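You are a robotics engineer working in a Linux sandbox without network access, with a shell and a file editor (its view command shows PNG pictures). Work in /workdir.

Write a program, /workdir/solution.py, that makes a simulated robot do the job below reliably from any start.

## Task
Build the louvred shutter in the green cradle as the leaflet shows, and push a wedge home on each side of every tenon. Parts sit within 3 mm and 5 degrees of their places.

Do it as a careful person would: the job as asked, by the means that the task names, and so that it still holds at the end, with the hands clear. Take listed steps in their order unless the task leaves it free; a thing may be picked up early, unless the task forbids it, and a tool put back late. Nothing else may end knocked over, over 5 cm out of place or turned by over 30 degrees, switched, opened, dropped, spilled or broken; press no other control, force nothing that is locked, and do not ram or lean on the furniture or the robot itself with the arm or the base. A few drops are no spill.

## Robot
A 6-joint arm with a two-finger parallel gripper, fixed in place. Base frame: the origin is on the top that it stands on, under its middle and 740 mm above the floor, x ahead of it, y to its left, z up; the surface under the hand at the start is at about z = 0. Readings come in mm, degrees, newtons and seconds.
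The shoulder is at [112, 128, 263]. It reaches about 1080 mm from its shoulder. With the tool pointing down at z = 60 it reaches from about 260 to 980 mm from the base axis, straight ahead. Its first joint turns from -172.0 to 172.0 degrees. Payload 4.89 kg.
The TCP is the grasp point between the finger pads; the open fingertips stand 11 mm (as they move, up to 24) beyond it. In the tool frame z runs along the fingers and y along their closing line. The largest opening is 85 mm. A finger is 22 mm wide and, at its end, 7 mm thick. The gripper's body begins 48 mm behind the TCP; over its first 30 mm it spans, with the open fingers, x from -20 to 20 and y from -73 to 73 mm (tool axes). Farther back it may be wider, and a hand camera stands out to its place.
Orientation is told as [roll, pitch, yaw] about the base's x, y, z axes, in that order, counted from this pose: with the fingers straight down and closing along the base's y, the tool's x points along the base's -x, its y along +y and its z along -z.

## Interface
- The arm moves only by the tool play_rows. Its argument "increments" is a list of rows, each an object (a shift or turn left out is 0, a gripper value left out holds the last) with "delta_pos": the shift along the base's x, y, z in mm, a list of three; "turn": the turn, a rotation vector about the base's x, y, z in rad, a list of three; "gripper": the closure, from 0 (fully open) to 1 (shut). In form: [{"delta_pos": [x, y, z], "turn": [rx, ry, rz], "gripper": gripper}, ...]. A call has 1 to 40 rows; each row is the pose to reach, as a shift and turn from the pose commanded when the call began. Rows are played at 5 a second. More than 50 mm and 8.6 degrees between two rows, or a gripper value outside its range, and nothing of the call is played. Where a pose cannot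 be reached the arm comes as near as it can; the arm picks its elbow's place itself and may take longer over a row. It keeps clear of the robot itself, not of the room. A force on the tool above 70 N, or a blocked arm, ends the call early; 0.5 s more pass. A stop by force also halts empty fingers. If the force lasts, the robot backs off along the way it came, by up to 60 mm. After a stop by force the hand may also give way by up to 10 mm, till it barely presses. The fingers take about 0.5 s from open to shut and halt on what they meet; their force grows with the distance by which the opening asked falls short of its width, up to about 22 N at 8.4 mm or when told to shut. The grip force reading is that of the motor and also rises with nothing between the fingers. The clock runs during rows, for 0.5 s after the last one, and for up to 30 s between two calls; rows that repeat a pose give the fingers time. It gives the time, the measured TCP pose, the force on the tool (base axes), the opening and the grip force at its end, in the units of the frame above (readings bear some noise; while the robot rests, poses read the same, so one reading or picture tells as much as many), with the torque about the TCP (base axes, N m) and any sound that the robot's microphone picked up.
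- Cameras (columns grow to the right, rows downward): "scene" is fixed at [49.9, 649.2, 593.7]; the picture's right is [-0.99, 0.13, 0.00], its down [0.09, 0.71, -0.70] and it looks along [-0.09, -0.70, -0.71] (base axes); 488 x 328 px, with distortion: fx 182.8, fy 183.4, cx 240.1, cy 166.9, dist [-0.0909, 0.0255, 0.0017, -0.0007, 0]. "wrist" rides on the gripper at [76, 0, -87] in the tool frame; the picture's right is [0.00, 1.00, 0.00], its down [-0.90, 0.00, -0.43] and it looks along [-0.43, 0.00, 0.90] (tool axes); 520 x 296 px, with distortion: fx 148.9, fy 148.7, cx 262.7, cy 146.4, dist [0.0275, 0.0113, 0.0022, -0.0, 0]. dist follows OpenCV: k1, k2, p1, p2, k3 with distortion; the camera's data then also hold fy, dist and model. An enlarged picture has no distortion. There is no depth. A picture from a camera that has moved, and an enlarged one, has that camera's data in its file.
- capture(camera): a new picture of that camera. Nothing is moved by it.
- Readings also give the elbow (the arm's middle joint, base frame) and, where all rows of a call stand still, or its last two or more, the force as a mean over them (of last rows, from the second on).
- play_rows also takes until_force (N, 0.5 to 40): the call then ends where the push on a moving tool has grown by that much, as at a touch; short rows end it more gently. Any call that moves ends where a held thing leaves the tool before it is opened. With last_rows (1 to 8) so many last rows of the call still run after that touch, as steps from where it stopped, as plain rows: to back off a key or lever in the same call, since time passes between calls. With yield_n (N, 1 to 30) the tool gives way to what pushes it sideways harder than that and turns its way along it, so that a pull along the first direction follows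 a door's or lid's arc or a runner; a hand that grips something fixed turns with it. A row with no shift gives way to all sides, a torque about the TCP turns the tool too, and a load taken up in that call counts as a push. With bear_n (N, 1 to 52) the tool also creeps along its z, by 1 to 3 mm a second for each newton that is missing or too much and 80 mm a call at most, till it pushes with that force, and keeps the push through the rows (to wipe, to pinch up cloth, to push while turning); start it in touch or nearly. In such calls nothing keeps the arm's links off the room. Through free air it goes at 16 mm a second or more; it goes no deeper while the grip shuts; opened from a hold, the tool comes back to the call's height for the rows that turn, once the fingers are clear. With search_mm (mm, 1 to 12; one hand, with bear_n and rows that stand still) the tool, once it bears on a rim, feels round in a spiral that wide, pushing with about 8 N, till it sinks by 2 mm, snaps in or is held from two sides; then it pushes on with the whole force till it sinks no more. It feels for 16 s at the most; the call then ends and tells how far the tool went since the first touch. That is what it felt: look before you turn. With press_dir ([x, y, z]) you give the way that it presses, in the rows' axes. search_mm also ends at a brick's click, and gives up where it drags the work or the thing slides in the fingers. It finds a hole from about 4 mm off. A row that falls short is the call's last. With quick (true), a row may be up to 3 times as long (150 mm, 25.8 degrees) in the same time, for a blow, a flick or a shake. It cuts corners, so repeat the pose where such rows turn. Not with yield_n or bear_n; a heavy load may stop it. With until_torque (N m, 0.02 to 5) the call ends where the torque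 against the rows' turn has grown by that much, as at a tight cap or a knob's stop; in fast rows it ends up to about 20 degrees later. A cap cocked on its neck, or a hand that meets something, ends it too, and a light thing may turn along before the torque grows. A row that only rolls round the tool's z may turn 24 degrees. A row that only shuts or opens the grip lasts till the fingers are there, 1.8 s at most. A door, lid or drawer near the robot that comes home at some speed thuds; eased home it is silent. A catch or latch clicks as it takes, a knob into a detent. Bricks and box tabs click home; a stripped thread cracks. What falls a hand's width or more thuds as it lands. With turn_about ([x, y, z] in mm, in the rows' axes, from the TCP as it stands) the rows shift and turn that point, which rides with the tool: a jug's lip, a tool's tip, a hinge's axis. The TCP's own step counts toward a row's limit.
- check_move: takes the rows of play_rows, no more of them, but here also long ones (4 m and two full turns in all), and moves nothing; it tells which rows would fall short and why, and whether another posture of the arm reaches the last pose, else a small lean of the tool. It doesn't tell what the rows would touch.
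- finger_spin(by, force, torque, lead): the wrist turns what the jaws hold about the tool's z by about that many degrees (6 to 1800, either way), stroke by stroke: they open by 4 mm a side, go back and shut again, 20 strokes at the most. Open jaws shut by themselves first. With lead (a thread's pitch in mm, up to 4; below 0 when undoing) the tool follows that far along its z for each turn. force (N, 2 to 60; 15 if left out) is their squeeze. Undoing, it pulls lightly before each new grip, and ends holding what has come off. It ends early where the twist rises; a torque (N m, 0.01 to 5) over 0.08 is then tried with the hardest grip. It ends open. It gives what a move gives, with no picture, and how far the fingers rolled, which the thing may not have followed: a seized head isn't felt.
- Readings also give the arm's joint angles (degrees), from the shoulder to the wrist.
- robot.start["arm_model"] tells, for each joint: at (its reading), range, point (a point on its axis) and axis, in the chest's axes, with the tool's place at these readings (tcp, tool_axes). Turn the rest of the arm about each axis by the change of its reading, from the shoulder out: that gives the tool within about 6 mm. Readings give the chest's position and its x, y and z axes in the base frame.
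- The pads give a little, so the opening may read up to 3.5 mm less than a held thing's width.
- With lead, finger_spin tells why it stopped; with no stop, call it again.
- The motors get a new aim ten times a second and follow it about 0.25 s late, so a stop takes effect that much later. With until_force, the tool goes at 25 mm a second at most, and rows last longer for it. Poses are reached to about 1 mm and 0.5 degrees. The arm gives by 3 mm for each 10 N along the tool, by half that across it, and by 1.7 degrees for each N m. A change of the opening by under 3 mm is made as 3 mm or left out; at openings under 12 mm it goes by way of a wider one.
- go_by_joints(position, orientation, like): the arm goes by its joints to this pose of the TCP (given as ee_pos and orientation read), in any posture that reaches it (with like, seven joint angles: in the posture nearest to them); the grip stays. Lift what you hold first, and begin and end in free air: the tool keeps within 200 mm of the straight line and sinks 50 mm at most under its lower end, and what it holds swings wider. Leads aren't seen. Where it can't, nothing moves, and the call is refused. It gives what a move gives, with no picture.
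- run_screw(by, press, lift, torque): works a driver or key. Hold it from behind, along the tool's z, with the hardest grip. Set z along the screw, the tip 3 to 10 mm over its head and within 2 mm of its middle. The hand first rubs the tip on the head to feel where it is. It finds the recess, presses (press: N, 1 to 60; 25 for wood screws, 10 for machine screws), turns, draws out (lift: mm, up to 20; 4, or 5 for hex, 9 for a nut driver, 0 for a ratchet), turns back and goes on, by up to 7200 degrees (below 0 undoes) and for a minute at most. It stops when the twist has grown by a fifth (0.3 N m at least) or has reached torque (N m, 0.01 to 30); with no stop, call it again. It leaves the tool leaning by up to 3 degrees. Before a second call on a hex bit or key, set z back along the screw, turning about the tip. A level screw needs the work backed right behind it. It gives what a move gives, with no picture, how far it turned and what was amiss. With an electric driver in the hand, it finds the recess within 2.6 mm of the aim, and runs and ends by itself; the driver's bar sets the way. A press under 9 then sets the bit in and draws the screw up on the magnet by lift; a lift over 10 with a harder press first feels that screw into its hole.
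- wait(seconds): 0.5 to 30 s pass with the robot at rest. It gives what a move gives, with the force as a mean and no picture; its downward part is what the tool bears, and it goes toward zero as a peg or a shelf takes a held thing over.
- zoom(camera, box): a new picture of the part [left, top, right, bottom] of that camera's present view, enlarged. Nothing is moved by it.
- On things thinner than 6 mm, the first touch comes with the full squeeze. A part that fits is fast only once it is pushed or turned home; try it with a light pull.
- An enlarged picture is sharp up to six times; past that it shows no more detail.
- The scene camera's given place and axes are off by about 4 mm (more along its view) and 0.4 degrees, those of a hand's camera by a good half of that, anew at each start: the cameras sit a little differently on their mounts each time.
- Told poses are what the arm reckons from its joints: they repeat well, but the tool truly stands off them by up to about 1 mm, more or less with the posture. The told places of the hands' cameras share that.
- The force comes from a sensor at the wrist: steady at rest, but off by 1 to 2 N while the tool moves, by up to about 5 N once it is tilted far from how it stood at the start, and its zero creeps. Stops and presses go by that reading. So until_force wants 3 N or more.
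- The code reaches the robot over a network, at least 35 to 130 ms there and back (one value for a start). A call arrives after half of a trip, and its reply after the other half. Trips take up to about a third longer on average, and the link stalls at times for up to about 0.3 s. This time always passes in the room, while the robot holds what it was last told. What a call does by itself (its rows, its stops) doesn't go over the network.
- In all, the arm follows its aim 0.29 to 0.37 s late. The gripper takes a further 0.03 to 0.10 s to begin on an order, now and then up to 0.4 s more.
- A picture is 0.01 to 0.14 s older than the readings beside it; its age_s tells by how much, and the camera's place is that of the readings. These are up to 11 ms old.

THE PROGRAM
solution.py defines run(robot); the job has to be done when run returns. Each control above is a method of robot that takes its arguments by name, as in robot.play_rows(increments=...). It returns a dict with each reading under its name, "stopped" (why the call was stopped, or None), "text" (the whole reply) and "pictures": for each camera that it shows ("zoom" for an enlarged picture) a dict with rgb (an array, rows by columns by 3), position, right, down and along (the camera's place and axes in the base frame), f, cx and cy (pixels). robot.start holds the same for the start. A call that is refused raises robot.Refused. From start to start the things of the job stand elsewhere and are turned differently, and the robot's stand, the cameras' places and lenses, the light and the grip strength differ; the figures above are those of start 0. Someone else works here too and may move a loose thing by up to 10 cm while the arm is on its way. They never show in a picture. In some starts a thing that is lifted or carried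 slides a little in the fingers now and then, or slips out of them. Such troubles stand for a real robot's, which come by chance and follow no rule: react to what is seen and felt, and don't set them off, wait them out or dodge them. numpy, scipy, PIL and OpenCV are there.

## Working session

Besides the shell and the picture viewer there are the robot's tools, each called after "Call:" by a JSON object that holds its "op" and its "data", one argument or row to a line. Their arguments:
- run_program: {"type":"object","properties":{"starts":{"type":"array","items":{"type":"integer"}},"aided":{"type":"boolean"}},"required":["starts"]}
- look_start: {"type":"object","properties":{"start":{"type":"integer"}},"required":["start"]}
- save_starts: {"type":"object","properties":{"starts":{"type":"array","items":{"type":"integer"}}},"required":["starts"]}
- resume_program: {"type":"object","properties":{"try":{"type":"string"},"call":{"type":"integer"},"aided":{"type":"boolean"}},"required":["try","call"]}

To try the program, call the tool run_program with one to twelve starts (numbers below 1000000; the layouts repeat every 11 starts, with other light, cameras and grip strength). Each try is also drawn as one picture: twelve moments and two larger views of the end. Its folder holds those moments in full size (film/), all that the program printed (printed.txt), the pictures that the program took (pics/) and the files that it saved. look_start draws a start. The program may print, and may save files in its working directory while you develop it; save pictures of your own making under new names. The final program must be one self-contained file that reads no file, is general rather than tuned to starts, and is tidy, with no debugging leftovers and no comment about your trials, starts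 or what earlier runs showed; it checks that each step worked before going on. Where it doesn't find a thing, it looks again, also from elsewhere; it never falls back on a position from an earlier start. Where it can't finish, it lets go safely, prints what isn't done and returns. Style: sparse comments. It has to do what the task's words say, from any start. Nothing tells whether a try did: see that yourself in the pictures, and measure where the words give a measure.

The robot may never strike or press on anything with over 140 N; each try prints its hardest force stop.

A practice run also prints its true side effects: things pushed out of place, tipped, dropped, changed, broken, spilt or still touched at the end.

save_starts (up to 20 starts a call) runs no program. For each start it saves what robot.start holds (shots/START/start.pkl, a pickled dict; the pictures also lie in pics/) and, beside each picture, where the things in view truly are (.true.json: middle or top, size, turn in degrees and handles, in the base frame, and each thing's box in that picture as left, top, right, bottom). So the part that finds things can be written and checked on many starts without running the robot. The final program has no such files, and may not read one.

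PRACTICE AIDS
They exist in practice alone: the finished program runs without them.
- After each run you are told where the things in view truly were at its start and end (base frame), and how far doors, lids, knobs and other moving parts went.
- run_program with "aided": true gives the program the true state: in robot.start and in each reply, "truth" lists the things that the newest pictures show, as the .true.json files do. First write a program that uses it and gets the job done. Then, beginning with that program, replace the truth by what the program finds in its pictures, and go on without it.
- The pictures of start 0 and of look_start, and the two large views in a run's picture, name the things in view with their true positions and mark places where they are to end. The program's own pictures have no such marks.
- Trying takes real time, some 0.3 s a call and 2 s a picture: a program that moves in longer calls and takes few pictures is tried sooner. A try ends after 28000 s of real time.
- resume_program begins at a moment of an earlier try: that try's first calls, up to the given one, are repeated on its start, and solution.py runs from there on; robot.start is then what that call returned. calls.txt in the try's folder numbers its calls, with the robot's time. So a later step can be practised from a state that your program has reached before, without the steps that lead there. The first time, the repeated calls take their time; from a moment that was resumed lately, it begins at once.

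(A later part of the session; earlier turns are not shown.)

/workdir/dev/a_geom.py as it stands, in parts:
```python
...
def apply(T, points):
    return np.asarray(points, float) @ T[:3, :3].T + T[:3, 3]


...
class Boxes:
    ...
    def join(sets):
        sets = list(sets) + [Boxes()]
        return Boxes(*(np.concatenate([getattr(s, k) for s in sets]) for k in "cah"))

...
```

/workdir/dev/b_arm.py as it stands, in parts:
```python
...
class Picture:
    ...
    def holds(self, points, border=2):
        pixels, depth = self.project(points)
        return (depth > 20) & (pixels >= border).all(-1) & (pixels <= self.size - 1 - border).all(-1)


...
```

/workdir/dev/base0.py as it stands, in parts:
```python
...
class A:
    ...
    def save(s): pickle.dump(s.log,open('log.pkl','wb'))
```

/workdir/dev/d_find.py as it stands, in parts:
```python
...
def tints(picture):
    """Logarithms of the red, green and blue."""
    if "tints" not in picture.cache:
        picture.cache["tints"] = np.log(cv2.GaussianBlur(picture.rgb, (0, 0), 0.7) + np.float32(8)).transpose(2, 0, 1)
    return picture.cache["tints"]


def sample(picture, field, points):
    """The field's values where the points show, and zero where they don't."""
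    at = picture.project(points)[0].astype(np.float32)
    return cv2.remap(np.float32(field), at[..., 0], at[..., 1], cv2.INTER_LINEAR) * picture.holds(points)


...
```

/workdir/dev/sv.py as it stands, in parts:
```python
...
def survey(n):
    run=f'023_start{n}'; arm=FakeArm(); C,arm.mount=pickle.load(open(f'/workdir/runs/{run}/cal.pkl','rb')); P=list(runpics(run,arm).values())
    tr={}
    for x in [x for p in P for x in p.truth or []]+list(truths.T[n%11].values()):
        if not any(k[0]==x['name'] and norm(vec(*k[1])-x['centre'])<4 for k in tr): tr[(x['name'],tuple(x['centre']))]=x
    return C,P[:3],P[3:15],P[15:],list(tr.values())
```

```bash
cd /workdir; cat dev/g_job.py dev/y_dev.py dev/z_log.py dev/e10.py dev/e11.py dev/w_world.py dev/lib.py dev/off.py dev/sv.py dev/t18.py dev/replay.py dev/rp.py dev/fake.py dev/t22.py dev/truths.py
```

```text
# ---------------------------------------------------------------- the job


STEPS = ([(LOWER, 0)] + [(SLAT, x) for x in SLOTS] + [(RAIL, x) for x in MORTISES] + [(UPPER, 0)]
         + [(WEDGE, x + side) for x in MORTISES for side in both(13.6)])


class Builder(Fitter):
    def __init__(self, arm):
        super().__init__(arm)
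        self.cradle, self.done = None, []

    def loose(self, shape):
        return [t for t in self.things if t.shape is shape and not t.seat]

    def spots(self, part):
        """Free level places on the table and the boards, the handiest first."""
        boards = [t for t in self.things if t.shape in (SLAT_BOARD, STILE_BOARD)]
        bulk, found = self.bulk(part) + STAND, []
        for x, y in itertools.product(range(-560, 561, 40), range(-240, 121, 40)):
            p = apply(self.cradle.T, (x, y, 0))
            p[2] = BOARD * any((np.abs(apply(inv(b.T), p))[:2] < (95, 135)).all() for b in boards)
            room = Boxes([p + 101 * Z], [self.cradle.T[:3, :3]], [(50, 50, 100)]).gap(bulk, 2) > 0
            reach = norm((p - SHOULDER)[:2])
            if room and 330 < reach < 760:
                found.append((abs(reach - 540) + norm(p - part.place) / 4, p))
        return [p for _, p in sorted(found, key=lambda spot: spot[0])][:10]

    def rests(self, part, upright):
        """Seats in which a part can wait to be taken anew."""
        if upright and part.shape is SLAT:
            seats = [Seat([board], level(x, y, BOARD + 55.5), 14, 8) for board in self.loose(SLAT_BOARD) for x, y in SLAT_PLACES]
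            return [way for seat in seats for way in seat.both_ways()
                    if all(norm(t.place - seat.T[:3, 3]) > 25 for t in self.loose(SLAT))]
        R = np.eye(3) if upright else part.T[:3, :3]
        height = -part.shape.solid.at(pose(R=R)).corners()[..., 2].min()
        seats = [Seat([], pose(p + height * Z, rot(Z, yaw) @ R)) for p in self.spots(part) for yaw in range(0, 360, 30)]
        bulk = self.bulk(part)
        return [seat for seat in seats if part.shape.solid.at(shifted(seat.T, 2 * Z)).gap(bulk, 2) > 1]

    def plan(self, part, seat, relays=2):
        """The first move that brings the part towards the seat: (cost, hold, seat), or None."""
        holds = self.holds_of(part)
        move = self.choose(part, seat.both_ways(), holds)
        if move or not holds:
            return move and (move[0] - 2 * holds[0][0], *move[1:])
        for further in range(relays):
            rests = self.rests(part, upright=not further)
            for _ in range(8):
                move = self.choose(part, rests, holds)
                if not move:
                    break
                was, part.T = part.T, move[2].T
                onward = self.plan(part, seat, further)
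                part.T = was
                if onward:
                    return move
                rests.remove(move[2])
        return None

    def next_move(self, shape, seat):
        for relays in (0, 2):
            moves = [(move, part) for part in self.loose(shape) if part.sure for move in [self.plan(part, seat, relays)] if move]
            if moves:
                (_, hold, target), part = min(moves, key=lambda move: move[0][0])
                return part, hold, target
        raise Trouble("no part is within reach")

    def fill(self, shape, seat):
        while True:
            part, hold, target = self.next_move(shape, seat)
            g = hold[2]; say('== grasp', part.name, part.place.round(), round(hold[0], 1), g.lean, g.width, g.pads[:3, 3].round(), 'to', target.T[:3, 3].round(), 'call', len(LOG._log))
            self.pick(part, hold)
            self.insert(target) if target.base else self.set_down(target)
            self.release()
            pic = self.arm.picture(part.solid.corners()); f = Fit(part.shape, part.T, [pic], resting(part.T, 1, 1, 6 * (shape is WEDGE), 1), self.bulk(part)); say('after', fm(inv(part.T) @ f.T), round(f.support, 2))
            if target.base is seat.base:
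                part.seat, part.T = seat, seat.T
                self.done.append(part)
                return part

    def seat(self, step):
        shape, x = STEPS[step]
        if shape is LOWER:
            return Seat([self.cradle], level(0, 0, PLATE + 15), 18, 12)
        marks = [self.done[0], self.cradle]
        if shape is SLAT:
            return Seat(marks, level(x, 0, 56.5, 45), 14, 8, self.cradle.T[:3, :3] @ vec(14, -14, 0))
        if shape is RAIL:
            return Seat(marks, level(x, 0, 68.5), 13, 12, (0, 0, 80))
        if shape is UPPER:
            return Seat(marks, level(0, 0, 120), 30, 25)
        return Seat([t for t in self.done if t.shape is UPPER], level(x, 0, 21), 11)


np.set_printoptions(precision=2,suppress=True,linewidth=200)
import pickle,os
OUT=open('notes.txt','w')
def say(*a): print(*a,file=OUT,flush=True)
def fm(T): return f"{T[:3,3].round(1)}{np.degrees(log_rot(T[:3,:3])).round(1)}".replace('  ',' ').replace('  ',' ')
def _st(s,tag,h=None):
    a=s.arm; say('   ',tag,'' if h is None else f'h={h:.1f}','t',round(a.time),'aim-p',(a.aim[:3,3]-a.T[:3,3]).round(1),'F',a.force,'w',a.width,str(a.stopped or '')[:40],a.sound)
Pilot.st=_st
def save_state(p):
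    a=p.arm; names={id(v):k for k,v in globals().items() if isinstance(v,Shape)}
    pickle.dump(dict(mount=a.mount,bias=a.bias,lens=a.lens,aim=a.aim,opening=a.opening,things=[(t.name,names[id(t.shape)],t.T,t.sure,p.done.index(t) if t in p.done else None) for t in p.things]),open(f'state_{len(LOG._log)-1+globals().get("CALL0",0)}.pkl','wb'))
def load_state(robot,path):
    global CALL0
    CALL0=int(path.split('_')[-1][:-4]); st=pickle.load(open(path,'rb')); a=Arm.__new__(Arm); a.robot=robot; a.mount,a.bias,a.lens,a.aim,a.opening=(st[k] for k in ('mount','bias','lens','aim','opening')); a.wait(0.5); CALL0-=0
    p=Builder(a); p.things=[Thing(n,globals()[s],T) for n,s,T,_,_ in st['things']]; p.cradle=p.things[0]; p.room=ROOM.at(p.cradle.T)
    for t,x in zip(p.things,st['things']): t.sure=x[3]
    for k,t in sorted((x[4],t) for t,x in zip(p.things,st['things']) if x[4] is not None): t.seat=p.seat(k); p.done.append(t)
    return p


# ---- dev only
import pickle as _pickle, time as _time
class _Logged:
    def __init__(s,robot):
        s._r=robot; s.start=robot.start; s.Refused=robot.Refused; s._log=[('start',{},robot.start)]; s._n=0
    def __getattr__(s,name):
        def call(**kw):
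            try: r=getattr(s._r,name)(**kw)
            except s.Refused as e:
                s._log.append((name,kw,str(e))); raise
            c=dict(r); c['pictures']={k:{a:b for a,b in v.items() if a!='rgb'} for k,v in r.get('pictures',{}).items()}
            s._log.append((name,kw,c)); return r
        return call
_read=Arm.read
def _rd(s,r):
    _read(s,r); s.time=r.get('time_s'); t=r.get('text',''); i=t.lower().find('sound'); s.sound=t[i:i+60] if i>=0 else ''
Arm.read=_rd
_run=run
def run(robot):
    global LOG
    LOG=r=_Logged(robot)
    try: _run(r)
    finally: _pickle.dump(r._log,open('log.pkl','wb'))
def rectpts(T,x0,x1,y0,y1,z=0): return apply(T,[(x,y,z) for x in (x0,(x0+x1)/2,x1) for y in (y0,(y0+y1)/2,y1)])
def run(robot):
    p=load_state(robot,'/workdir/runs/021_start10/state_405.pkl'); a=p.arm; C=p.cradle.T
    try:
      for k in range(len(p.done),len(STEPS)):
        shape,seat=STEPS[k][0],p.seat(k); save_state(p)
        p.NUDGES=p.NUDGES[:4]
        part=p.fill(shape,seat)
        if shape in (LOWER,UPPER):
            pic=p.look(part.solid.corners(),200,but=[part]); f=Fit(shape,part.T,[pic],resting(part.T,1,.3)); say('stile',fm(inv(C)@f.T),f.support); part.T=f.T
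            for x in MORTISES: p.look(rectpts(part.T,x-25,x+25,-20,20,15),130,but=p.things)
        if shape is WEDGE:
            top=apply(seat.T,(0,0,17)); T=pose(top+Z*(tip_reach(0)+6),tool_turn(heading(C[:3,0])+90)); 
            if joints_for(T) is None: T=T@pose(R=rot(Z,180))
            p.travel(shifted(T,Z*20),0); a.picture(rectpts(seat.T,-25,25,-20,20,0)); p.line(T,6); p.line(shifted(T,-Z*32),2,until_force=4)
            for j in range(14):
                p.st('press',a.T[2,3]-tip_reach(0)-seat.base.place[2]-15)
                if a.force[2]>45: break
                p.line(shifted(a.aim,-Z*3),1.5)
            p.line(shifted(a.T,Z*30),10); p.look(rectpts(seat.T,-25,25,-20,20,0),130,-Z+C[:3,1]*.8,but=p.things)
            if k==15: break
    except (StopIteration,Trouble) as e: print(repr(e))
def rectpts(T,x0,x1,y0,y1,z=0): return apply(T,[(x,y,z) for x in (x0,(x0+x1)/2,x1) for y in (y0,(y0+y1)/2,y1)])
def run(robot):
    a=Arm(robot); p=Builder(a)
    C=find_cradle([Picture(robot.start['pictures']['scene']),Picture(robot.start['pictures']['wrist'],a)])
    p.cradle=cr=Thing('cradle',CRADLE,C); p.room=ROOM.at(C); p.things=[cr,Thing('leaflet',LEAFLET,C@level(0,180,0))]
    p.unseen=Boxes.spans((-650,650,-450,400,0,145)).at(C)
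    h=heading(C[:3,0]); plate=rectpts(C,-180,180,-80,80,12)
    pics=[p.look(plate,280,but=p.things,yaws=[h+y]) for y in (90,0,270)]
    f=Fit(CRADLE,C,pics,resting(C,5,1.5),calibrate=True); cr.T=C=f.T; say('cradle',fm(C),f.support,fm(a.mount))
    p.scan(C@level(-380,-20,0),240,280,420,[(0,0),(0,0.6),(-0.6,0)])
    p.scan(C@level(380,-100,0),240,330,420,[(0,0),(0,0.55),(0,-0.55)])
    pickle.dump((C,a.mount),open('cal.pkl','wb'))
WORLD={0: [('slat board', [[0.6691, 0.7431, 0.0, 542.9637], [-0.7431, 0.6691, 0.0, -56.0032], [0.0, 0.0, 1.0, 0.0], [0.0, 0.0, 0.0, 1.0]]), ('stile board', [[0.7071, 0.7071, 0.0, 46.5147], [-0.7071, 0.7071, 0.0, 401.4853], [0.0, 0.0, 1.0, 0.0], [0.0, 0.0, 0.0, 1.0]]), ('lower stile', [[0.7071, -0.7071, 0.0, 55.0], [0.7071, 0.7071, 0.0, 393.0], [0.0, 0.0, 1.0, 23.0], [0.0, 0.0, 0.0, 1.0]]), ('upper stile', [[0.6157, -0.788, 0.0, 23.0], [0.788, 0.6157, 0.0, 533.0], [0.0, 0.0, 1.0, 22.0], [0.0, 0.0, 0.0, 1.0]]), ('tenoned rail', [[0.7071, 0.7071, 0.0, 44.0], [-0.7071, 0.7071, 0.0, 250.0], [0.0, 0.0, 1.0, 76.0], [0.0, 0.0, 0.0, 1.0]]), ('tenoned rail', [[0.7071, 0.7071, 0.0, 121.0], [-0.7071, 0.7071, 0.0, 328.0], [0.0, 0.0, 1.0, 76.0], [0.0, 0.0, 0.0, 1.0]]), ('tenoned rail', [[-0.9945, 0.1045, 0.0, 238.0], [-0.1045, -0.9945, 0.0, 490.0], [0.0, 0.0, 1.0, 67.0], [0.0, 0.0, 0.0, 1.0]]), ('oak slat', [[0.6691, 0.7431, 0.0, 407.0], [-0.7431, 0.6691, 0.0, -85.0], [0.0, 0.0, 1.0, 63.5], [0.0, 0.0, 0.0, 1.0]]), ('oak slat', [[0.6691, 0.7431, 0.0, 453.0], [-0.7431, 0.6691, 0.0, -135.0], [0.0, 0.0, 1.0, 63.5], [0.0, 0.0, 0.0, 1.0]]), ('oak slat', [[0.6691, 0.7431, 0.0, 466.0], [-0.7431, 0.6691, 0.0, -31.0], [0.0, 0.0, 1.0, 63.5], [0.0, 0.0, 0.0, 1.0]]), ('oak slat', [[0.6691, 0.7431, 0.0, 512.0], [-0.7431, 0.6691, 0.0, -81.0], [0.0, 0.0, 1.0, 63.5], [0.0, 0.0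, 0.0, 1.0]]), ('oak slat', [[0.6691, 0.7431, 0.0, 526.0], [-0.7431, 0.6691, 0.0, 23.0], [0.0, 0.0, 1.0, 63.5], [0.0, 0.0, 0.0, 1.0]]), ('oak slat', [[0.6691, 0.7431, 0.0, 571.0], [-0.7431, 0.6691, 0.0, -28.0], [0.0, 0.0, 1.0, 63.5], [0.0, 0.0, 0.0, 1.0]]), ('oak slat', [[0.6691, 0.7431, 0.0, 585.0], [-0.7431, 0.6691, 0.0, 77.0], [0.0, 0.0, 1.0, 63.5], [0.0, 0.0, 0.0, 1.0]]), ('oak slat', [[0.6691, 0.7431, 0.0, 631.0], [-0.7431, 0.6691, 0.0, 26.0], [0.0, 0.0, 1.0, 63.5], [0.0, 0.0, 0.0, 1.0]]), ('small walnut wedge', [[0.9135, 0.4067, 0.0, 345.0], [-0.4067, 0.9135, 0.0, -240.0], [0.0, 0.0, 1.0, 17.0], [0.0, 0.0, 0.0, 1.0]]), ('small walnut wedge', [[0.454, 0.891, 0.0, 538.0], [-0.891, 0.454, 0.0, -217.0], [0.0, 0.0, 1.0, 25.0], [0.0, 0.0, 0.0, 1.0]]), ('small walnut wedge', [[-0.9976, 0.0698, 0.0, 567.0], [-0.0698, -0.9976, 0.0, -170.0], [0.0, 0.0, 1.0, 25.0], [0.0, 0.0, 0.0, 1.0]]), ('small walnut wedge', [[-0.9063, -0.4226, 0.0, 629.0], [0.4226, -0.9063, 0.0, 79.0], [0.0, 0.0, 1.0, 25.0], [0.0, 0.0, 0.0, 1.0]])], 1: [('slat board', [[-0.7071, 0.7071, 0.0, 371.1692], [-0.7071, -0.7071, 0.0, -109.4558], [0.0, 0.0, 1.0, 0.0], [0.0, 0.0, 0.0, 1.0]]), ('stile board', [[-0.766, 0.6428, 0.0, 852.1925], [-0.6428, -0.766, 0.0, 367.7135], [0.0, 0.0, 1.0, 0.0], [0.0, 0.0, 0.0, 1.0]]), ('lower stile', [[0.6428, 0.766, 0.0, 843.0], [-0.766, 0.6428, 0.0, 360.0], [0.0, 0.0, 1.0, 23.0], [0.0, 0.0, 0.0, 1.0]]), ('upper stile', [[0.6428, 0.766, 0.0, 900.0], [-0.766, 0.6428, 0.0, 407.0], [0.0, 0.0, 1.0, 23.0], [0.0, 0.0, 0.0, 1.0]]), ('tenoned rail', [[-0.766, 0.6428, 0.0, 702.0], [-0.6428, -0.766, 0.0, 384.0], [0.0, 0.0, 1.0, 76.0], [0.0, 0.0, 0.0, 1.0]]), ('tenoned rail', [[-0.766, 0.6428, 0.0, 773.0], [-0.6428, -0.766, 0.0, 300.0], [0.0, 0.0, 1.0, 76.0], [0.0, 0.0, 0.0, 1.0]]), ('tenoned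 rail', [[0.0, 1.0, 0.0, 984.0], [-0.0, 0.0, -1.0, 208.0], [-1.0, 0.0, 0.0, 18.0], [0.0, 0.0, 0.0, 1.0]]), ('oak slat', [[-0.7071, 0.7071, 0.0, 336.0], [-0.7071, -0.7071, 0.0, 25.0], [0.0, 0.0, 1.0, 63.5], [0.0, 0.0, 0.0, 1.0]]), ('oak slat', [[-0.7071, 0.7071, 0.0, 288.0], [-0.7071, -0.7071, 0.0, -23.0], [0.0, 0.0, 1.0, 63.5], [0.0, 0.0, 0.0, 1.0]]), ('oak slat', [[-0.7071, 0.7071, 0.0, 392.0], [-0.7071, -0.7071, 0.0, -32.0], [0.0, 0.0, 1.0, 63.5], [0.0, 0.0, 0.0, 1.0]]), ('oak slat', [[-0.7071, 0.7071, 0.0, 344.0], [-0.7071, -0.7071, 0.0, -80.0], [0.0, 0.0, 1.0, 63.5], [0.0, 0.0, 0.0, 1.0]]), ('oak slat', [[-0.7071, 0.7071, 0.0, 449.0], [-0.7071, -0.7071, 0.0, -88.0], [0.0, 0.0, 1.0, 63.5], [0.0, 0.0, 0.0, 1.0]]), ('oak slat', [[-0.7071, 0.7071, 0.0, 401.0], [-0.7071, -0.7071, 0.0, -136.0], [0.0, 0.0, 1.0, 63.5], [0.0, 0.0, 0.0, 1.0]]), ('oak slat', [[-0.7071, 0.7071, 0.0, 506.0], [-0.7071, -0.7071, 0.0, -145.0], [0.0, 0.0, 1.0, 63.5], [0.0, 0.0, 0.0, 1.0]]), ('oak slat', [[-0.7071, 0.7071, 0.0, 457.0], [-0.7071, -0.7071, 0.0, -193.0], [0.0, 0.0, 1.0, 63.5], [0.0, 0.0, 0.0, 1.0]]), ('small walnut wedge', [[-0.041, 0.809, -0.5864, 241.0], [-0.0564, -0.5878, -0.807, -182.0], [-0.9976, 0.0, 0.0698, 3.0], [0.0, 0.0, 0.0, 1.0]]), ('small walnut wedge', [[-0.0175, -0.9998, 0.0, 188.0], [0.9998, -0.0175, 0.0, 134.0], [0.0, 0.0, 1.0, 17.0], [0.0, 0.0, 0.0, 1.0]]), ('small walnut wedge', [[-0.8192, 0.5736, 0.0, 334.0], [-0.5736, -0.8192, 0.0, -240.0], [0.0, 0.0, 1.0, 25.0], [0.0, 0.0, 0.0, 1.0]]), ('small walnut wedge', [[0.2079, 0.9781, 0.0, 407.0], [-0.9781, 0.2079, 0.0, -319.0], [0.0, 0.0, 1.0, 17.0], [0.0, 0.0, 0.0, 1.0]])], 2: [('slat board', [[0.7071, 0.7071, 0.0, 533.9558], [-0.7071, 0.7071, 0.0, -52.9558], [0.0, 0.0, 1.0, 0.0], [0.0, 0.0, 0.0, 1.0]]), ('stile board', [[0.7314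, 0.682, 0.0, 54.2238], [-0.682, 0.7314, 0.0, 436.184], [0.0, 0.0, 1.0, 0.0], [0.0, 0.0, 0.0, 1.0]]), ('lower stile', [[0.682, -0.7314, 0.0, 63.0], [0.7314, 0.682, 0.0, 428.0], [0.0, 0.0, 1.0, 23.0], [0.0, 0.0, 0.0, 1.0]]), ('upper stile', [[0.9135, -0.4067, 0.0, 25.0], [0.4067, 0.9135, 0.0, 571.0], [0.0, 0.0, 1.0, 22.0], [0.0, 0.0, 0.0, 1.0]]), ('tenoned rail', [[0.7314, 0.682, 0.0, 56.0], [-0.682, 0.7314, 0.0, 285.0], [0.0, 0.0, 1.0, 76.0], [0.0, 0.0, 0.0, 1.0]]), ('tenoned rail', [[0.7314, 0.682, 0.0, 130.0], [-0.682, 0.7314, 0.0, 366.0], [0.0, 0.0, 1.0, 76.0], [0.0, 0.0, 0.0, 1.0]]), ('tenoned rail', [[0.7314, 0.682, 0.0, 205.0], [-0.682, 0.7314, 0.0, 446.0], [0.0, 0.0, 1.0, 76.0], [0.0, < truncated 16945 characters >noned rail', [[0.7071, 0.7071, 0.0, 295.0], [-0.7071, 0.7071, 0.0, 422.0], [0.0, 0.0, 1.0, 75.0], [0.0, 0.0, 0.0, 1.0]]), ('oak slat', [[0.7071, 0.7071, 0.0, 470.0], [-0.7071, 0.7071, 0.0, -159.0], [0.0, 0.0, 1.0, 63.5], [0.0, 0.0, 0.0, 1.0]]), ('oak slat', [[0.7071, 0.7071, 0.0, 518.0], [-0.7071, 0.7071, 0.0, -207.0], [0.0, 0.0, 1.0, 63.5], [0.0, 0.0, 0.0, 1.0]]), ('oak slat', [[0.7071, 0.7071, 0.0, 527.0], [-0.7071, 0.7071, 0.0, -102.0], [0.0, 0.0, 1.0, 63.5], [0.0, 0.0, 0.0, 1.0]]), ('oak slat', [[0.7071, 0.7071, 0.0, 575.0], [-0.7071, 0.7071, 0.0, -151.0], [0.0, 0.0, 1.0, 63.5], [0.0, 0.0, 0.0, 1.0]]), ('oak slat', [[0.7071, 0.7071, 0.0, 583.0], [-0.7071, 0.7071, 0.0, -46.0], [0.0, 0.0, 1.0, 63.5], [0.0, 0.0, 0.0, 1.0]]), ('oak slat', [[0.7071, 0.7071, 0.0, 631.0], [-0.7071, 0.7071, 0.0, -94.0], [0.0, 0.0, 1.0, 63.5], [0.0, 0.0, 0.0, 1.0]]), ('oak slat', [[0.7071, 0.7071, 0.0, 640.0], [-0.7071, 0.7071, 0.0, 11.0], [0.0, 0.0, 1.0, 63.5], [0.0, 0.0, 0.0, 1.0]]), ('oak slat', [[0.7071, 0.7071, 0.0, 688.0], [-0.7071, 0.7071, 0.0, -37.0], [0.0, 0.0, 1.0,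 63.5], [0.0, 0.0, 0.0, 1.0]]), ('small walnut wedge', [[-0.7314, 0.682, 0.0, 436.0], [-0.682, -0.7314, 0.0, -291.0], [0.0, 0.0, 1.0, 17.0], [0.0, 0.0, 0.0, 1.0]]), ('small walnut wedge', [[0.0175, -0.9998, 0.0, 586.0], [0.9998, 0.0175, 0.0, -286.0], [0.0, 0.0, 1.0, 25.0], [0.0, 0.0, 0.0, 1.0]]), ('small walnut wedge', [[0.788, -0.6157, 0.0, 734.0], [0.6157, 0.788, 0.0, -138.0], [0.0, 0.0, 1.0, 25.0], [0.0, 0.0, 0.0, 1.0]])], 10: [('slat board', [[-0.7071, 0.7071, 0.0, 371.1692], [-0.7071, -0.7071, 0.0, -109.4558], [0.0, 0.0, 1.0, 0.0], [0.0, 0.0, 0.0, 1.0]]), ('stile board', [[-0.6691, 0.7431, 0.0, 831.0296], [-0.7431, -0.6691, 0.0, 385.9177], [0.0, 0.0, 1.0, 0.0], [0.0, 0.0, 0.0, 1.0]]), ('lower stile', [[0.7431, 0.6691, 0.0, 823.0], [-0.6691, 0.7431, 0.0, 377.0], [0.0, 0.0, 1.0, 23.0], [0.0, 0.0, 0.0, 1.0]]), ('upper stile', [[0.7431, 0.6691, 0.0, 872.0], [-0.6691, 0.7431, 0.0, 432.0], [0.0, 0.0, 1.0, 23.0], [0.0, 0.0, 0.0, 1.0]]), ('tenoned rail', [[-0.6691, 0.7431, 0.0, 679.0], [-0.7431, -0.6691, 0.0, 382.0], [0.0, 0.0, 1.0, 76.0], [0.0, 0.0, 0.0, 1.0]]), ('tenoned rail', [[-0.6691, 0.7431, 0.0, 761.0], [-0.7431, -0.6691, 0.0, 308.0], [0.0, 0.0, 1.0, 76.0], [0.0, 0.0, 0.0, 1.0]]), ('tenoned rail', [[-0.6691, 0.7431, 0.0, 843.0], [-0.7431, -0.6691, 0.0, 235.0], [0.0, 0.0, 1.0, 76.0], [0.0, 0.0, 0.0, 1.0]]), ('oak slat', [[-0.7071, 0.7071, 0.0, 336.0], [-0.7071, -0.7071, 0.0, 25.0], [0.0, 0.0, 1.0, 63.5], [0.0, 0.0, 0.0, 1.0]]), ('oak slat', [[-0.7071, 0.7071, 0.0, 288.0], [-0.7071, -0.7071, 0.0, -23.0], [0.0, 0.0, 1.0, 63.5], [0.0, 0.0, 0.0, 1.0]]), ('oak slat', [[-0.7071, 0.7071, 0.0, 392.0], [-0.7071, -0.7071, 0.0, -32.0], [0.0, 0.0, 1.0, 63.5], [0.0, 0.0, 0.0, 1.0]]), ('oak slat', [[-0.7071, 0.7071, 0.0, 344.0], [-0.7071, -0.7071, 0.0, -80.0], [0.0, 0.0, 1.0, 63.5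], [0.0, 0.0, 0.0, 1.0]]), ('oak slat', [[-0.7071, 0.7071, 0.0, 449.0], [-0.7071, -0.7071, 0.0, -88.0], [0.0, 0.0, 1.0, 63.5], [0.0, 0.0, 0.0, 1.0]]), ('oak slat', [[-0.7071, 0.7071, 0.0, 401.0], [-0.7071, -0.7071, 0.0, -136.0], [0.0, 0.0, 1.0, 63.5], [0.0, 0.0, 0.0, 1.0]]), ('oak slat', [[-0.7071, 0.7071, 0.0, 506.0], [-0.7071, -0.7071, 0.0, -145.0], [0.0, 0.0, 1.0, 63.5], [0.0, 0.0, 0.0, 1.0]]), ('oak slat', [[-0.7071, 0.7071, 0.0, 457.0], [-0.7071, -0.7071, 0.0, -193.0], [0.0, 0.0, 1.0, 63.5], [0.0, 0.0, 0.0, 1.0]]), ('small walnut wedge', [[0.4067, 0.9135, 0.0, 291.0], [-0.9135, 0.4067, 0.0, -93.0], [0.0, 0.0, 1.0, 25.0], [0.0, 0.0, 0.0, 1.0]]), ('small walnut wedge', [[0.9063, -0.4226, 0.0, 301.0], [0.4226, 0.9063, 0.0, 119.0], [0.0, 0.0, 1.0, 17.0], [0.0, 0.0, 0.0, 1.0]]), ('small walnut wedge', [[-0.9613, -0.2756, 0.0, 282.0], [0.2756, -0.9613, 0.0, -211.0], [0.0, 0.0, 1.0, 17.0], [0.0, 0.0, 0.0, 1.0]]), ('small walnut wedge', [[-0.0493, -0.7071, -0.7054, 579.0], [0.0493, -0.7071, 0.7054, -160.0], [-0.9976, 0.0, 0.0698, 3.0], [0.0, 0.0, 0.0, 1.0]]), ('small walnut wedge', [[-0.5, -0.866, 0.0, 360.0], [0.866, -0.5, 0.0, -166.0], [0.0, 0.0, 1.0, 25.0], [0.0, 0.0, 0.0, 1.0]]), ('small walnut wedge', [[0.1564, -0.9877, 0.0, 359.0], [0.9877, 0.1564, 0.0, -264.0], [0.0, 0.0, 1.0, 25.0], [0.0, 0.0, 0.0, 1.0]])]}
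# offline helper: from lib import *
import sys,os; sys.path.insert(0,'/workdir/dev')
from dbg import *
for _f in ('a_geom','b_arm','c_kit','c_parts','d_fit','d_find','e_plan','f_hand','g_job'):
    if os.path.exists(f'/workdir/dev/{_f}.py'): exec(compile(open(f'/workdir/dev/{_f}.py').read(),f'/workdir/dev/{_f}.py','exec'))
class FakeArm:
    def __init__(s): s.mount=np.eye(4); s.width=85.; s.q=np.array([0,0,90,90,90,0.])
def loadpic(path,arm):
    d=json.load(open(path+'.json')); d['rgb']=np.array(Image.open(path+'.png').convert('RGB'))
    return Picture(d,arm)
def runpics(run,arm=None):
    """{file number: Picture}; .reading = last reply with a pose"""
    arm=arm or FakeArm(); L=pickle.load(open(f'/workdir/runs/{run}/log.pkl','rb')); out={}
    files=[f[:-4] for f in sorted(glob.glob(f'/workdir/runs/{run}/pics/*.png'),key=lambda f:int(os.path.basename(f).split('_')[0])) if not os.path.basename(f).startswith('000')]
    last=None
    for k,(name,kw,r) in enumerate(L):
        if isinstance(r,str): continue
        if 'gripper_width' in r: arm.width=max(0,r['gripper_width']); last=r; arm.q=np.array(r['joint angles'])[[0,1,3,4,5,6]]
        if name in('capture','zoom') and files:
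            f=files.pop(0); n=int(os.path.basename(f).split('_')[0])
            out[n]=loadpic(f,None if kw.get('camera')=='scene' else arm); out[n].reading=last; out[n].truth=r.get('truth')
    return out
def reading_pose(r):
    ro,pi,ya=r['orientation']; return pose(r['ee_pos'],rot(Z,ya)@rot(Y,pi)@rot(X,ro)@DOWN)
if os.path.exists('/workdir/pics/m.png'): os.remove('/workdir/pics/m.png')
def show(pic,items=(),s=2,fit=None,text=None):
    im=cv2.resize(pic.rgb,None,fx=s,fy=s,interpolation=cv2.INTER_CUBIC)
    for it in items:
        shape,T=it[:2]; col=it[2] if len(it)>2 else (0,255,0)
        P=edge_points(shape,T,pic,it[3] if len(it)>3 else Boxes())[0]
        for uv in (pic.project(P)[0]+.5)*s-.5: cv2.circle(im,tuple(np.round(uv*8).astype(int)),7,col,-1,cv2.LINE_AA,3)
    if text: cv2.putText(im,text,(4,14),0,.5,(255,255,0),1,cv2.LINE_AA)
    return im
def fmt(T): return f"{np.round(T[:3,3],2)} rv{np.degrees(log_rot(T[:3,:3])).round(2)}"
def rect(pic,F,xr,yr,k=4,grid=10):
    """rectified view in the xy plane of frame F"""
    gx,gy=np.meshgrid(np.arange(xr[0],xr[1],1/k),np.arange(yr[1],yr[0],-1/k))
    uv=pic.project(apply(F,np.dstack([gx,gy,0*gx])))[0].astype(np.float32)
    im=cv2.remap(pic.rgb,uv[...,0],uv[...,1],cv2.INTER_CUBIC)
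    if grid:
        for x in range(int(np.ceil(xr[0]/grid))*grid,xr[1],grid):
            for y in range(int(np.ceil((yr[0]+1)/grid))*grid,yr[1],grid):
                cv2.circle(im,(int((x-xr[0])*k),int((yr[1]-y)*k)),2 if x%(5*grid)==0 and y%(5*grid)==0 else 0,(255,0,255) if x and y else (0,255,255),-1)
    return im
from lib import *
import truths
def say(*a): pass
SH={'lower stile':LOWER,'upper stile':UPPER,'tenoned rail':RAIL,'oak slat':SLAT,'small walnut wedge':WEDGE}
class NoArm:
    def __init__(s): s.width=85.; s.aim=s.T=pose((500,0,300),tool_turn(0)); s.q=joints_for(s.T); s.mount=np.eye(4)
def world(n):
    """things of a layout from the merged truths (lying things get a guessed roll)"""
    out=[]
    for x in truths.T[n%11].values():
        sh=SH.get(x['name'])
        if not sh or any(norm(t.place-x['centre'])<4 for t in out): continue
        T=level(*x['centre'],x['yaw'])
        if x['tilt'] and x['tilt']>45: T=T@pose(R=rot(Y,x['tilt']))
        if sh is SLAT: T[2,3]=63.5
        out.append(Thing(x['name'],sh,T))
    st=start(n); C=find_cradle([Picture(st['pictures']['scene'])])
    sl=[t for t in out if t.shape is SLAT]; low=[t for t in out if t.shape is LOWER][0]
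    B1=level(*np.mean([t.place for t in sl],0)[:2],0,heading(sl[0].T[:3,0]))@level(36,0,0)
    B2=level(*low.place[:2],0,heading(low.T[:3,0])-90)@level(-12,0,0)
    return [Thing('cradle',CRADLE,C),Thing('leaflet',LEAFLET,C@level(0,180,0)),Thing('slat board',SLAT_BOARD,B1),Thing('stile board',STILE_BOARD,B2)]+out
from lib import *
import truths
def say(*a): pass
def survey(n):
    run=f'023_start{n}'; arm=FakeArm(); C,arm.mount=pickle.load(open(f'/workdir/runs/{run}/cal.pkl','rb')); P=list(runpics(run,arm).values())
    tr={}
    for x in [x for p in P for x in p.truth or []]+list(truths.T[n%11].values()):
        if not any(k[0]==x['name'] and norm(vec(*k[1])-x['centre'])<4 for k in tr): tr[(x['name'],tuple(x['centre']))]=x
    return C,P[:3],P[3:15],P[15:],list(tr.values())
from off import *
import time
for n in map(int,sys.argv[1:]):
  for flip in (0,180):
    p=Builder(NoArm()); p.things=world(n); p.cradle=p.things[0]; p.room=ROOM.at(p.cradle.T)
    lying=[t for t in p.things if t.T[2,2]<0.5]
    if flip and not lying: continue
    for t in lying: t.T=pose(t.place,rot(Z,flip)@t.T[:3,:3]); t.T[2,3]+=-t.solid.corners()[...,2].min()+(8 if t.shape is WEDGE and t.place[2]>9 else 0)
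    gen=p.steps(); part=None; out=[]; t0=time.time()
    try:
      while True:
        shape,seat=gen.send(part)
        if not p.loose(shape): part=None; continue
        for k in range(4):
            try: part,hold,target=p.next_move(shape,seat)
            except Trouble: out.append('FAIL '+str([(t.name[-5:],t.place.round().tolist(),len(p.holds_of(t))) for t in p.loose(shape)])); part=p.loose(shape)[0]; part.seat=seat; part.T=seat.T; break
            out.append(f"{part.name[-5:].strip()[0]}{hold[2].lean}/{hold[0]:.0f}"+('' if target.base is seat.base else '>R')); part.T=target.T
            if target.base is seat.base: part.seat=seat; part.T=seat.T; break
    except StopIteration: pass
    print(n,flip,' '.join(out),round(time.time()-t0,1))
# offline replay of a logged run: R=replay(run); raises End when the log is used up
import sys,os,pickle,glob,traceback,numpy as np
from PIL import Image
class End(BaseException): pass
class Replay:
    class Refused(Exception): pass
    def __init__(s,run,upto=None):
        s.L=pickle.load(open(f'/workdir/runs/{run}/log.pkl','rb')); s.start=s.L[0][2]; s.k=0; s.upto=upto; s.off=0
        s.files=sorted([f for f in glob.glob(f'/workdir/runs/{run}/pics/*.png') if not os.path.basename(f).startswith('000')],key=lambda f:int(os.path.basename(f).split('_')[0]))
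    @property
    def _log(s): return range(s.k+1)
    def __getattr__(s,name):
        def call(**kw):
            s.k+=1
            if s.k>=len(s.L) or (s.upto and s.k>s.upto): raise End(f'end at {s.k} asking {name}')
            n,k,r=s.L[s.k]
            if n!=name: raise End(f'diverged at {s.k}: {name} for {n}')
            if isinstance(r,str): raise s.Refused(r)
            for c in r.get('pictures',{}):
                s.file=s.files.pop(0); r['pictures'][c]['rgb']=np.array(Image.open(s.file).convert('RGB'))
            return r
        return call
def replay(run,upto=None,src='/workdir/solution.py',hook=None):
    os.makedirs('/tmp/rp',exist_ok=True); os.chdir('/tmp/rp')
    g={}; exec(compile(open(src).read(),src,'exec'),g); r=Replay(run,upto); g['REPLAY']=g['LOG']=r
    if hook: hook(g)
    frames={}
    try: g['_run'](r)
    except BaseException as e:
        print('stopped:',type(e).__name__,e); tb=e.__traceback__
        while tb: frames[tb.tb_frame.f_code.co_name]=tb.tb_frame.f_locals; tb=tb.tb_next
        if not isinstance(e,End): traceback.print_exc(limit=-3)
    os.chdir('/workdir/dev')
    return g,frames
# replay and record all Fits: FITS = list of (shape name, Fit, pics, others, T0)
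from replay import *
from lib import show,tile,rect,cv2
FITS=[]
def hook(g):
    F=g['Fit']; init=F.__init__
    def new(s,shape,T,pictures,twists,others=None,*a,**k):
        others=others if others is not None else g['Boxes']()
        init(s,shape,T,pictures,twists,others,*a,**k)
        s.name=[n for n,v in g.items() if v is shape][:1]; s.shape=shape; s.pics=pictures; s.others=others; s.T0=T; s.call=g['REPLAY'].k; s.twists=twists; FITS.append(s)
    F.__init__=new
def go(run,upto=None):
    g,F=replay(run,upto,hook=hook); return g,F
def draw(f,s=2,more=()):
    return show(f.pics[0],[(x.shape,x.T,c,x.others) for x,c in zip((f,*more),((0,255,0),(255,0,255),(0,255,255)))],s,text=f"{f.call} {f.name} {f.support:.2f}")
# kinematic dry run of solution.py: no pictures rendered
import sys,copy,time; sys.path.insert(0,'/workdir/dev')
from dbg import start
import numpy as np
from scipy.spatial.transform import Rotation
class Fake:
    class Refused(Exception): pass
    def __init__(s,n,g):
        s.g=g; s.start=start(n); s.r=dict(s.start); s.T=g['pose'](s.r['ee_pos'],g['tool_turn'](0)); s.rows=0; s.trace=[]
    def play_rows(s,increments,**k):
        g=s.g; T0=s.T
        for r in increments:
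            T=g['pose'](T0[:3,3]+r['delta_pos'],g['exp_rot'](r['turn'])@T0[:3,:3]); d=g['apart'](s.T,T); assert d[0]<=50 and d[1]<=8.6,d; s.T=T; s.rows+=1; s.trace.append(T)
        q=g['joints_for'](s.T); s.r=dict(s.r,ee_pos=s.T[:3,3],orientation=Rotation.from_matrix(s.T[:3,:3]@g['DOWN']).as_euler('xyz',degrees=True),gripper_width=85*(1-r['gripper']))
        s.r['joint angles']=np.insert(q,2,0); print('move',len(increments),s.T[:3,3].round(),s.r['orientation'].round(),'maxz',round(max(t[2,3] for t in s.trace[-len(increments):]))); return s.r
    def wait(s,seconds): return s.r
    def zoom(s,camera,box): return {'pictures':{'zoom':s.start['pictures']['wrist']}}
if __name__=='__main__':
    g={}; exec(open('/workdir/solution.py').read(),g)
    for n in sys.argv[1:]:
        t=time.time(); f=Fake(int(n),g); g['_run'](f); print(n,'rows',f.rows,time.time()-t)
import sys,time; sys.path.insert(0,'/workdir/dev')
from fake import *
import io,contextlib,os; os.chdir('/tmp/rp')
g={}; exec(open('/workdir/solution.py').read(),g); g['LOG']=None
class F2(g['Fit']):
    def __init__(s,sh,T,*a,**k): s.T=T; s.support=1
g['Fit']=F2
for n in range(11):
    f=Fake(n,g); b=io.StringIO(); t=time.time()
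    with contextlib.redirect_stdout(b): g['_run'](f)
    print(n,f.rows,round(time.time()-t,1),[l.split(' ',2)[2].replace('.','').replace('  ',' ').replace('maxz','') for l in b.getvalue().splitlines()][3:])
import json,glob,os,collections
T=collections.defaultdict(dict)
for d in glob.glob('/workdir/shots/*'):
    s=int(os.path.basename(d))
    for c in('scene','wrist'):
        for x in json.load(open(f'{d}/pics/000_{c}.true.json'))['things']:
            x.pop('box',None)
            T[s%11][(x['name'],tuple(x['centre']))]=x
if __name__=='__main__':
    for s in range(11):
        print('==',s)
        for k,x in sorted(T[s].items()):
            if 'slat' in x['name'] and 'board' not in x['name']: continue
            if 'stile' in x['name'] and 'board' not in x['name']: continue
            if 'rail' in x['name']: continue
            print('  ',x['name'][-18:],[int(v) for v in x['centre']],x['size'] if 'wedge' not in x['name'] else '',x['yaw'],x['tilt'] or '')
```

```bash
cd /workdir/dev; cat dbg.py | head -40; cat t24.py; cat > t25.py <<'E'
from sv import *
for n in (11,12,15,17,20):
    C,cal,W,S,tr=survey(n)
    g=apply(C,np.dstack(np.meshgrid(np.arange(-600,600,10.),np.arange(-380,150,10.),[0])).reshape(1,-1,3) if 0 else np.array([[(x,y,0) for x in range(-600,600,10) for y in range(-380,150,10)]],float))
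    out=[]
    for p in cal+W[::2]+S[::2]:
        ok=p.holds(g)[0]; r,gr,b=[sample(p,f,g)[0][ok] for f in tints(p)]
        k=(b-r>np.percentile(b-r,50))
        out.append(f"{np.median(gr[k]):.2f}/{np.median((r-b)[k]):.2f}")
    print(n,' '.join(out))
E
python3 t25.py
```

```text
import pickle,glob,sys,os,json
import numpy as np, cv2
from PIL import Image
def proj(pic,P):
    M=np.array([pic['right'],pic['down'],pic['along']]); d=(np.asarray(P,float)-pic['position'])@M.T
    x,y=d[...,0]/d[...,2],d[...,1]/d[...,2]
    if 'dist' in pic:
        k1,k2,p1,p2,k3=pic['dist']; r2=x*x+y*y; k=1+k1*r2+k2*r2*r2
        x,y=x*k+2*p1*x*y+p2*(r2+2*x*x),y*k+p1*(r2+2*y*y)+2*p2*x*y
    return np.stack([pic['cx']+pic['f']*x,pic['cy']+pic.get('fy',pic['f'])*y],-1)
def back(pic,uv,z):
    uv=np.array(uv,float).reshape(-1,1,2)
    K=np.array([[pic['f'],0,pic['cx']],[0,pic.get('fy',pic['f']),pic['cy']],[0,0,1]])
    n=cv2.undistortPoints(uv,K,np.array(pic.get('dist',np.zeros(5)),float)).reshape(-1,2)
    d=n[:,:1]*pic['right']+n[:,1:]*pic['down']+pic['along']
    return pic['position']+d*((z-pic['position'][2])/d[:,2:])
def big(pic,s=2): return cv2.resize(np.ascontiguousarray(pic['rgb']),None,fx=s,fy=s,interpolation=cv2.INTER_CUBIC)
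def drawboxes(im,pic,B,s=2,col=(0,255,0)):
    for c in B.corners():
        if ((c-pic['position'])@pic['along']).min()<10: continue
        uv=(proj(pic,c)+.5)*s-.5
        if np.abs(uv).max()>1e4: continue
        for i in range(8):
            for b in (1,2,4):
                if not i&b: cv2.line(im,tuple(np.round(uv[i]*8).astype(int)),tuple(np.round(uv[i|b]*8).astype(int)),col,1,cv2.LINE_AA,3)
def tile(ims,cols,out):
    H=max(i.shape[0] for i in ims);W=max(i.shape[1] for i in ims); rows=(len(ims)+cols-1)//cols
    o=np.zeros((H*rows,W*cols,3),np.uint8)
    for k,i in enumerate(ims):
        if i.ndim==2: i=np.dstack([i]*3)
        o[k//cols*H:k//cols*H+i.shape[0],k%cols*W:k%cols*W+i.shape[1]]=i
    Image.fromarray(o).save(out)
def start(s): return pickle.load(open(f'/workdir/shots/{s}/start.pkl','rb'))
from sv import *
from off import world
def at(pics,P,ob):
    out=[]
    for p in pics:
        ok=p.holds(P,4)&~(ob+p.hand+p.body).hide(p.eye,P,3); uv=p.project(P[ok])[0].round().astype(int); r,g,b=tints(p)[:,uv[:,1],uv[:,0]]
        out+=list(zip(r-b,r-g,np.exp(r)-8))
    o=np.array(out); return ' '.join('%.2f/%.2f'%tuple(np.percentile(o[:,k],(10,90))) for k in (0,1))+' %d'%np.median(o[:,2])
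for n in range(11,22):
    C,c,W,S,tr=survey(n); w=world(n); ob=Boxes.join(t.solid for t in w)
    B=np.vstack([apply(w[2].T,[(x,y,8) for x in (-110,40,105) for y in range(-150,151,30)]),apply(w[3].T,[(x,y,8) for x in (-25,-110) for y in range(-150,151,30)])])
    Tb=apply(C,[(x,y,0) for x in range(-560,561,70) for y in (-300,-240)])
    st=np.vstack([apply(t.T,[(x,y,15) for x in range(-140,141,40) for y in (-15,15)]) for t in w if t.shape is LOWER]+[apply(t.T,[(0,17,0),(0,-17,0),(18,0,0),(-18,0,0)]) for t in w if t.shape is RAIL and t.T[2,2]>.9])
    We=np.array([t.place+(0,0,16*(t.T[2,2]>.9)+3*(t.T[2,2]<.9)) for t in w if t.shape is WEDGE])
    print(n,'board',at(W+S,B,ob),'| table',at(W+S,Tb,ob),'| pale',at(W,st,ob),'| wedge',at(S,We,ob))
11 4.60/-0.10 3.99/-0.12 4.55/-0.13 4.96/0.12 5.14/-0.08 5.04/-0.09 5.23/-0.09 5.00/0.12 5.15/-0.09 4.43/-0.14 4.41/-0.16 4.50/-0.15 4.40/-0.16 4.44/-0.15 4.46/-0.16
12 4.71/-0.07 4.60/-0.11 4.60/-0.05 5.07/-0.11 5.15/-0.10 4.89/-0.10 5.11/-0.10 4.98/-0.11 5.28/-0.10 4.32/-0.06 4.85/-0.08 4.38/-0.02 4.76/-0.05 4.60/-0.10 4.70/-0.11
15 4.76/-0.14 4.59/-0.19 4.75/-0.15 4.89/-0.13 5.16/-0.14 4.86/-0.13 5.05/-0.13 4.90/-0.15 5.26/-0.13 4.15/-0.18 4.86/-0.15 4.29/-0.16 4.76/-0.12 4.84/-0.13 4.80/-0.17
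17 4.67/-0.13 4.67/-0.16 4.78/-0.13 5.24/-0.15 5.18/-0.15 5.07/-0.14 5.27/-0.15 5.07/-0.16 5.34/-0.15 4.37/-0.13 4.95/-0.13 4.49/-0.09 4.91/-0.11 4.82/-0.15 4.76/-0.16
20 4.77/-0.08 4.04/-0.12 4.75/-0.08 5.16/-0.09 5.23/-0.10 5.15/-0.11 5.22/-0.10 5.02/-0.08 5.05/-0.09 4.62/-0.14 4.58/-0.15 4.63/-0.13 4.49/-0.15 4.57/-0.14 4.66/-0.15
```

```bash
cd /workdir/dev; cat > t26.py <<'E'
from sv import *
C,cal,W,S,tr=survey(int(sys.argv[1]))
ims=[W[k].rgb for k in (0,5,10)]+[S[k].rgb for k in (1,6,11)]
Image.fromarray(np.vstack([np.hstack(ims[:3]),np.hstack(ims[3:])])).save('/workdir/pics/m.png')
E
python3 t26.py 19
```

```text
(no output)
```

View /workdir/pics/m.png

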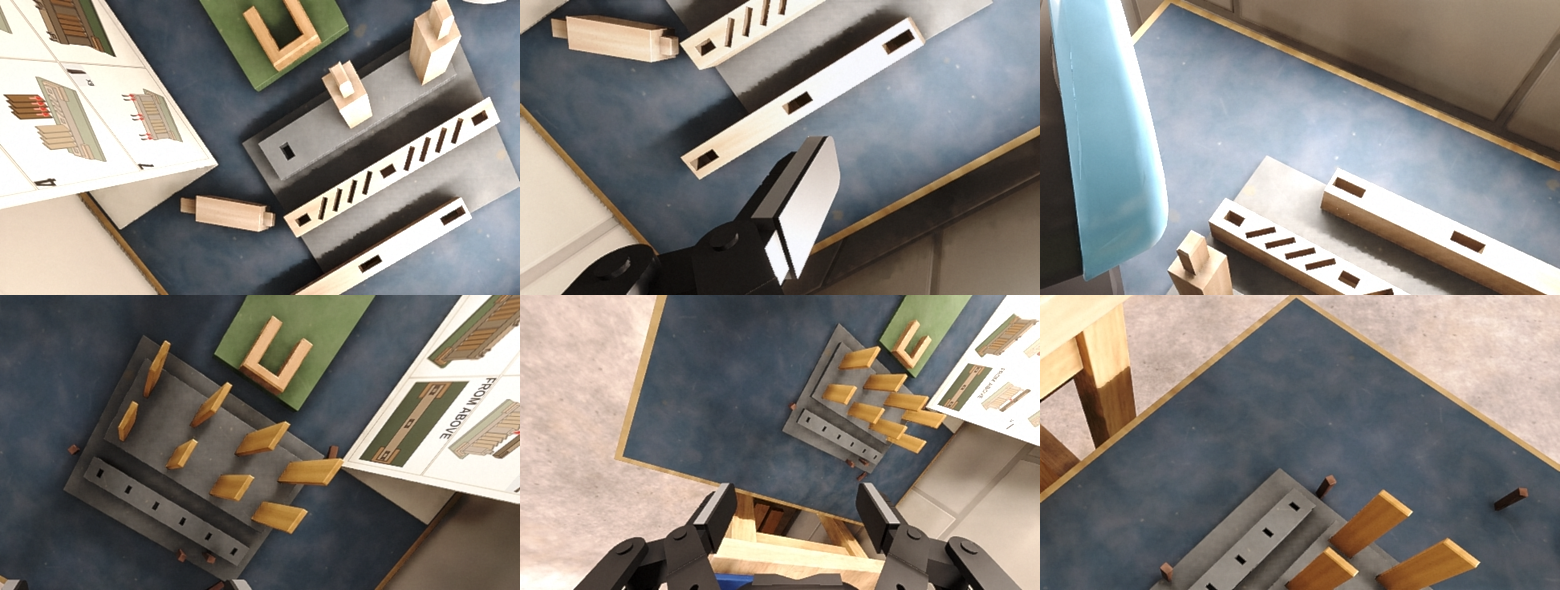

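```bash
cd /workdir/dev; cat > t27.py <<'E'
from sv import *
def fields(p):
    R,G,B=cv2.GaussianBlur(np.float32(p.rgb),(0,0),0.8).transpose(2,0,1); r,g,b=np.log(np.array([R,G,B])+12)
    return [(r-b+.2)/.6,(r-g+.1)/.5,(R-B+20)/80]
rows=[]
for n,side,k in ((19,0,5),(19,1,1),(14,1,1),(11,1,0),(16,1,9)):
    C,cal,W,S,tr=survey(n); p=(W,S)[side][k]
    rows.append(np.hstack([p.rgb]+[cv2.applyColorMap(np.uint8(np.clip(f,0,1)*255),cv2.COLORMAP_TURBO)[...,::-1] for f in fields(p)[:2]]))
Image.fromarray(np.vstack(rows)).save('/workdir/pics/m.png')
E
python3 t27.py
```

```text
(no output)
```

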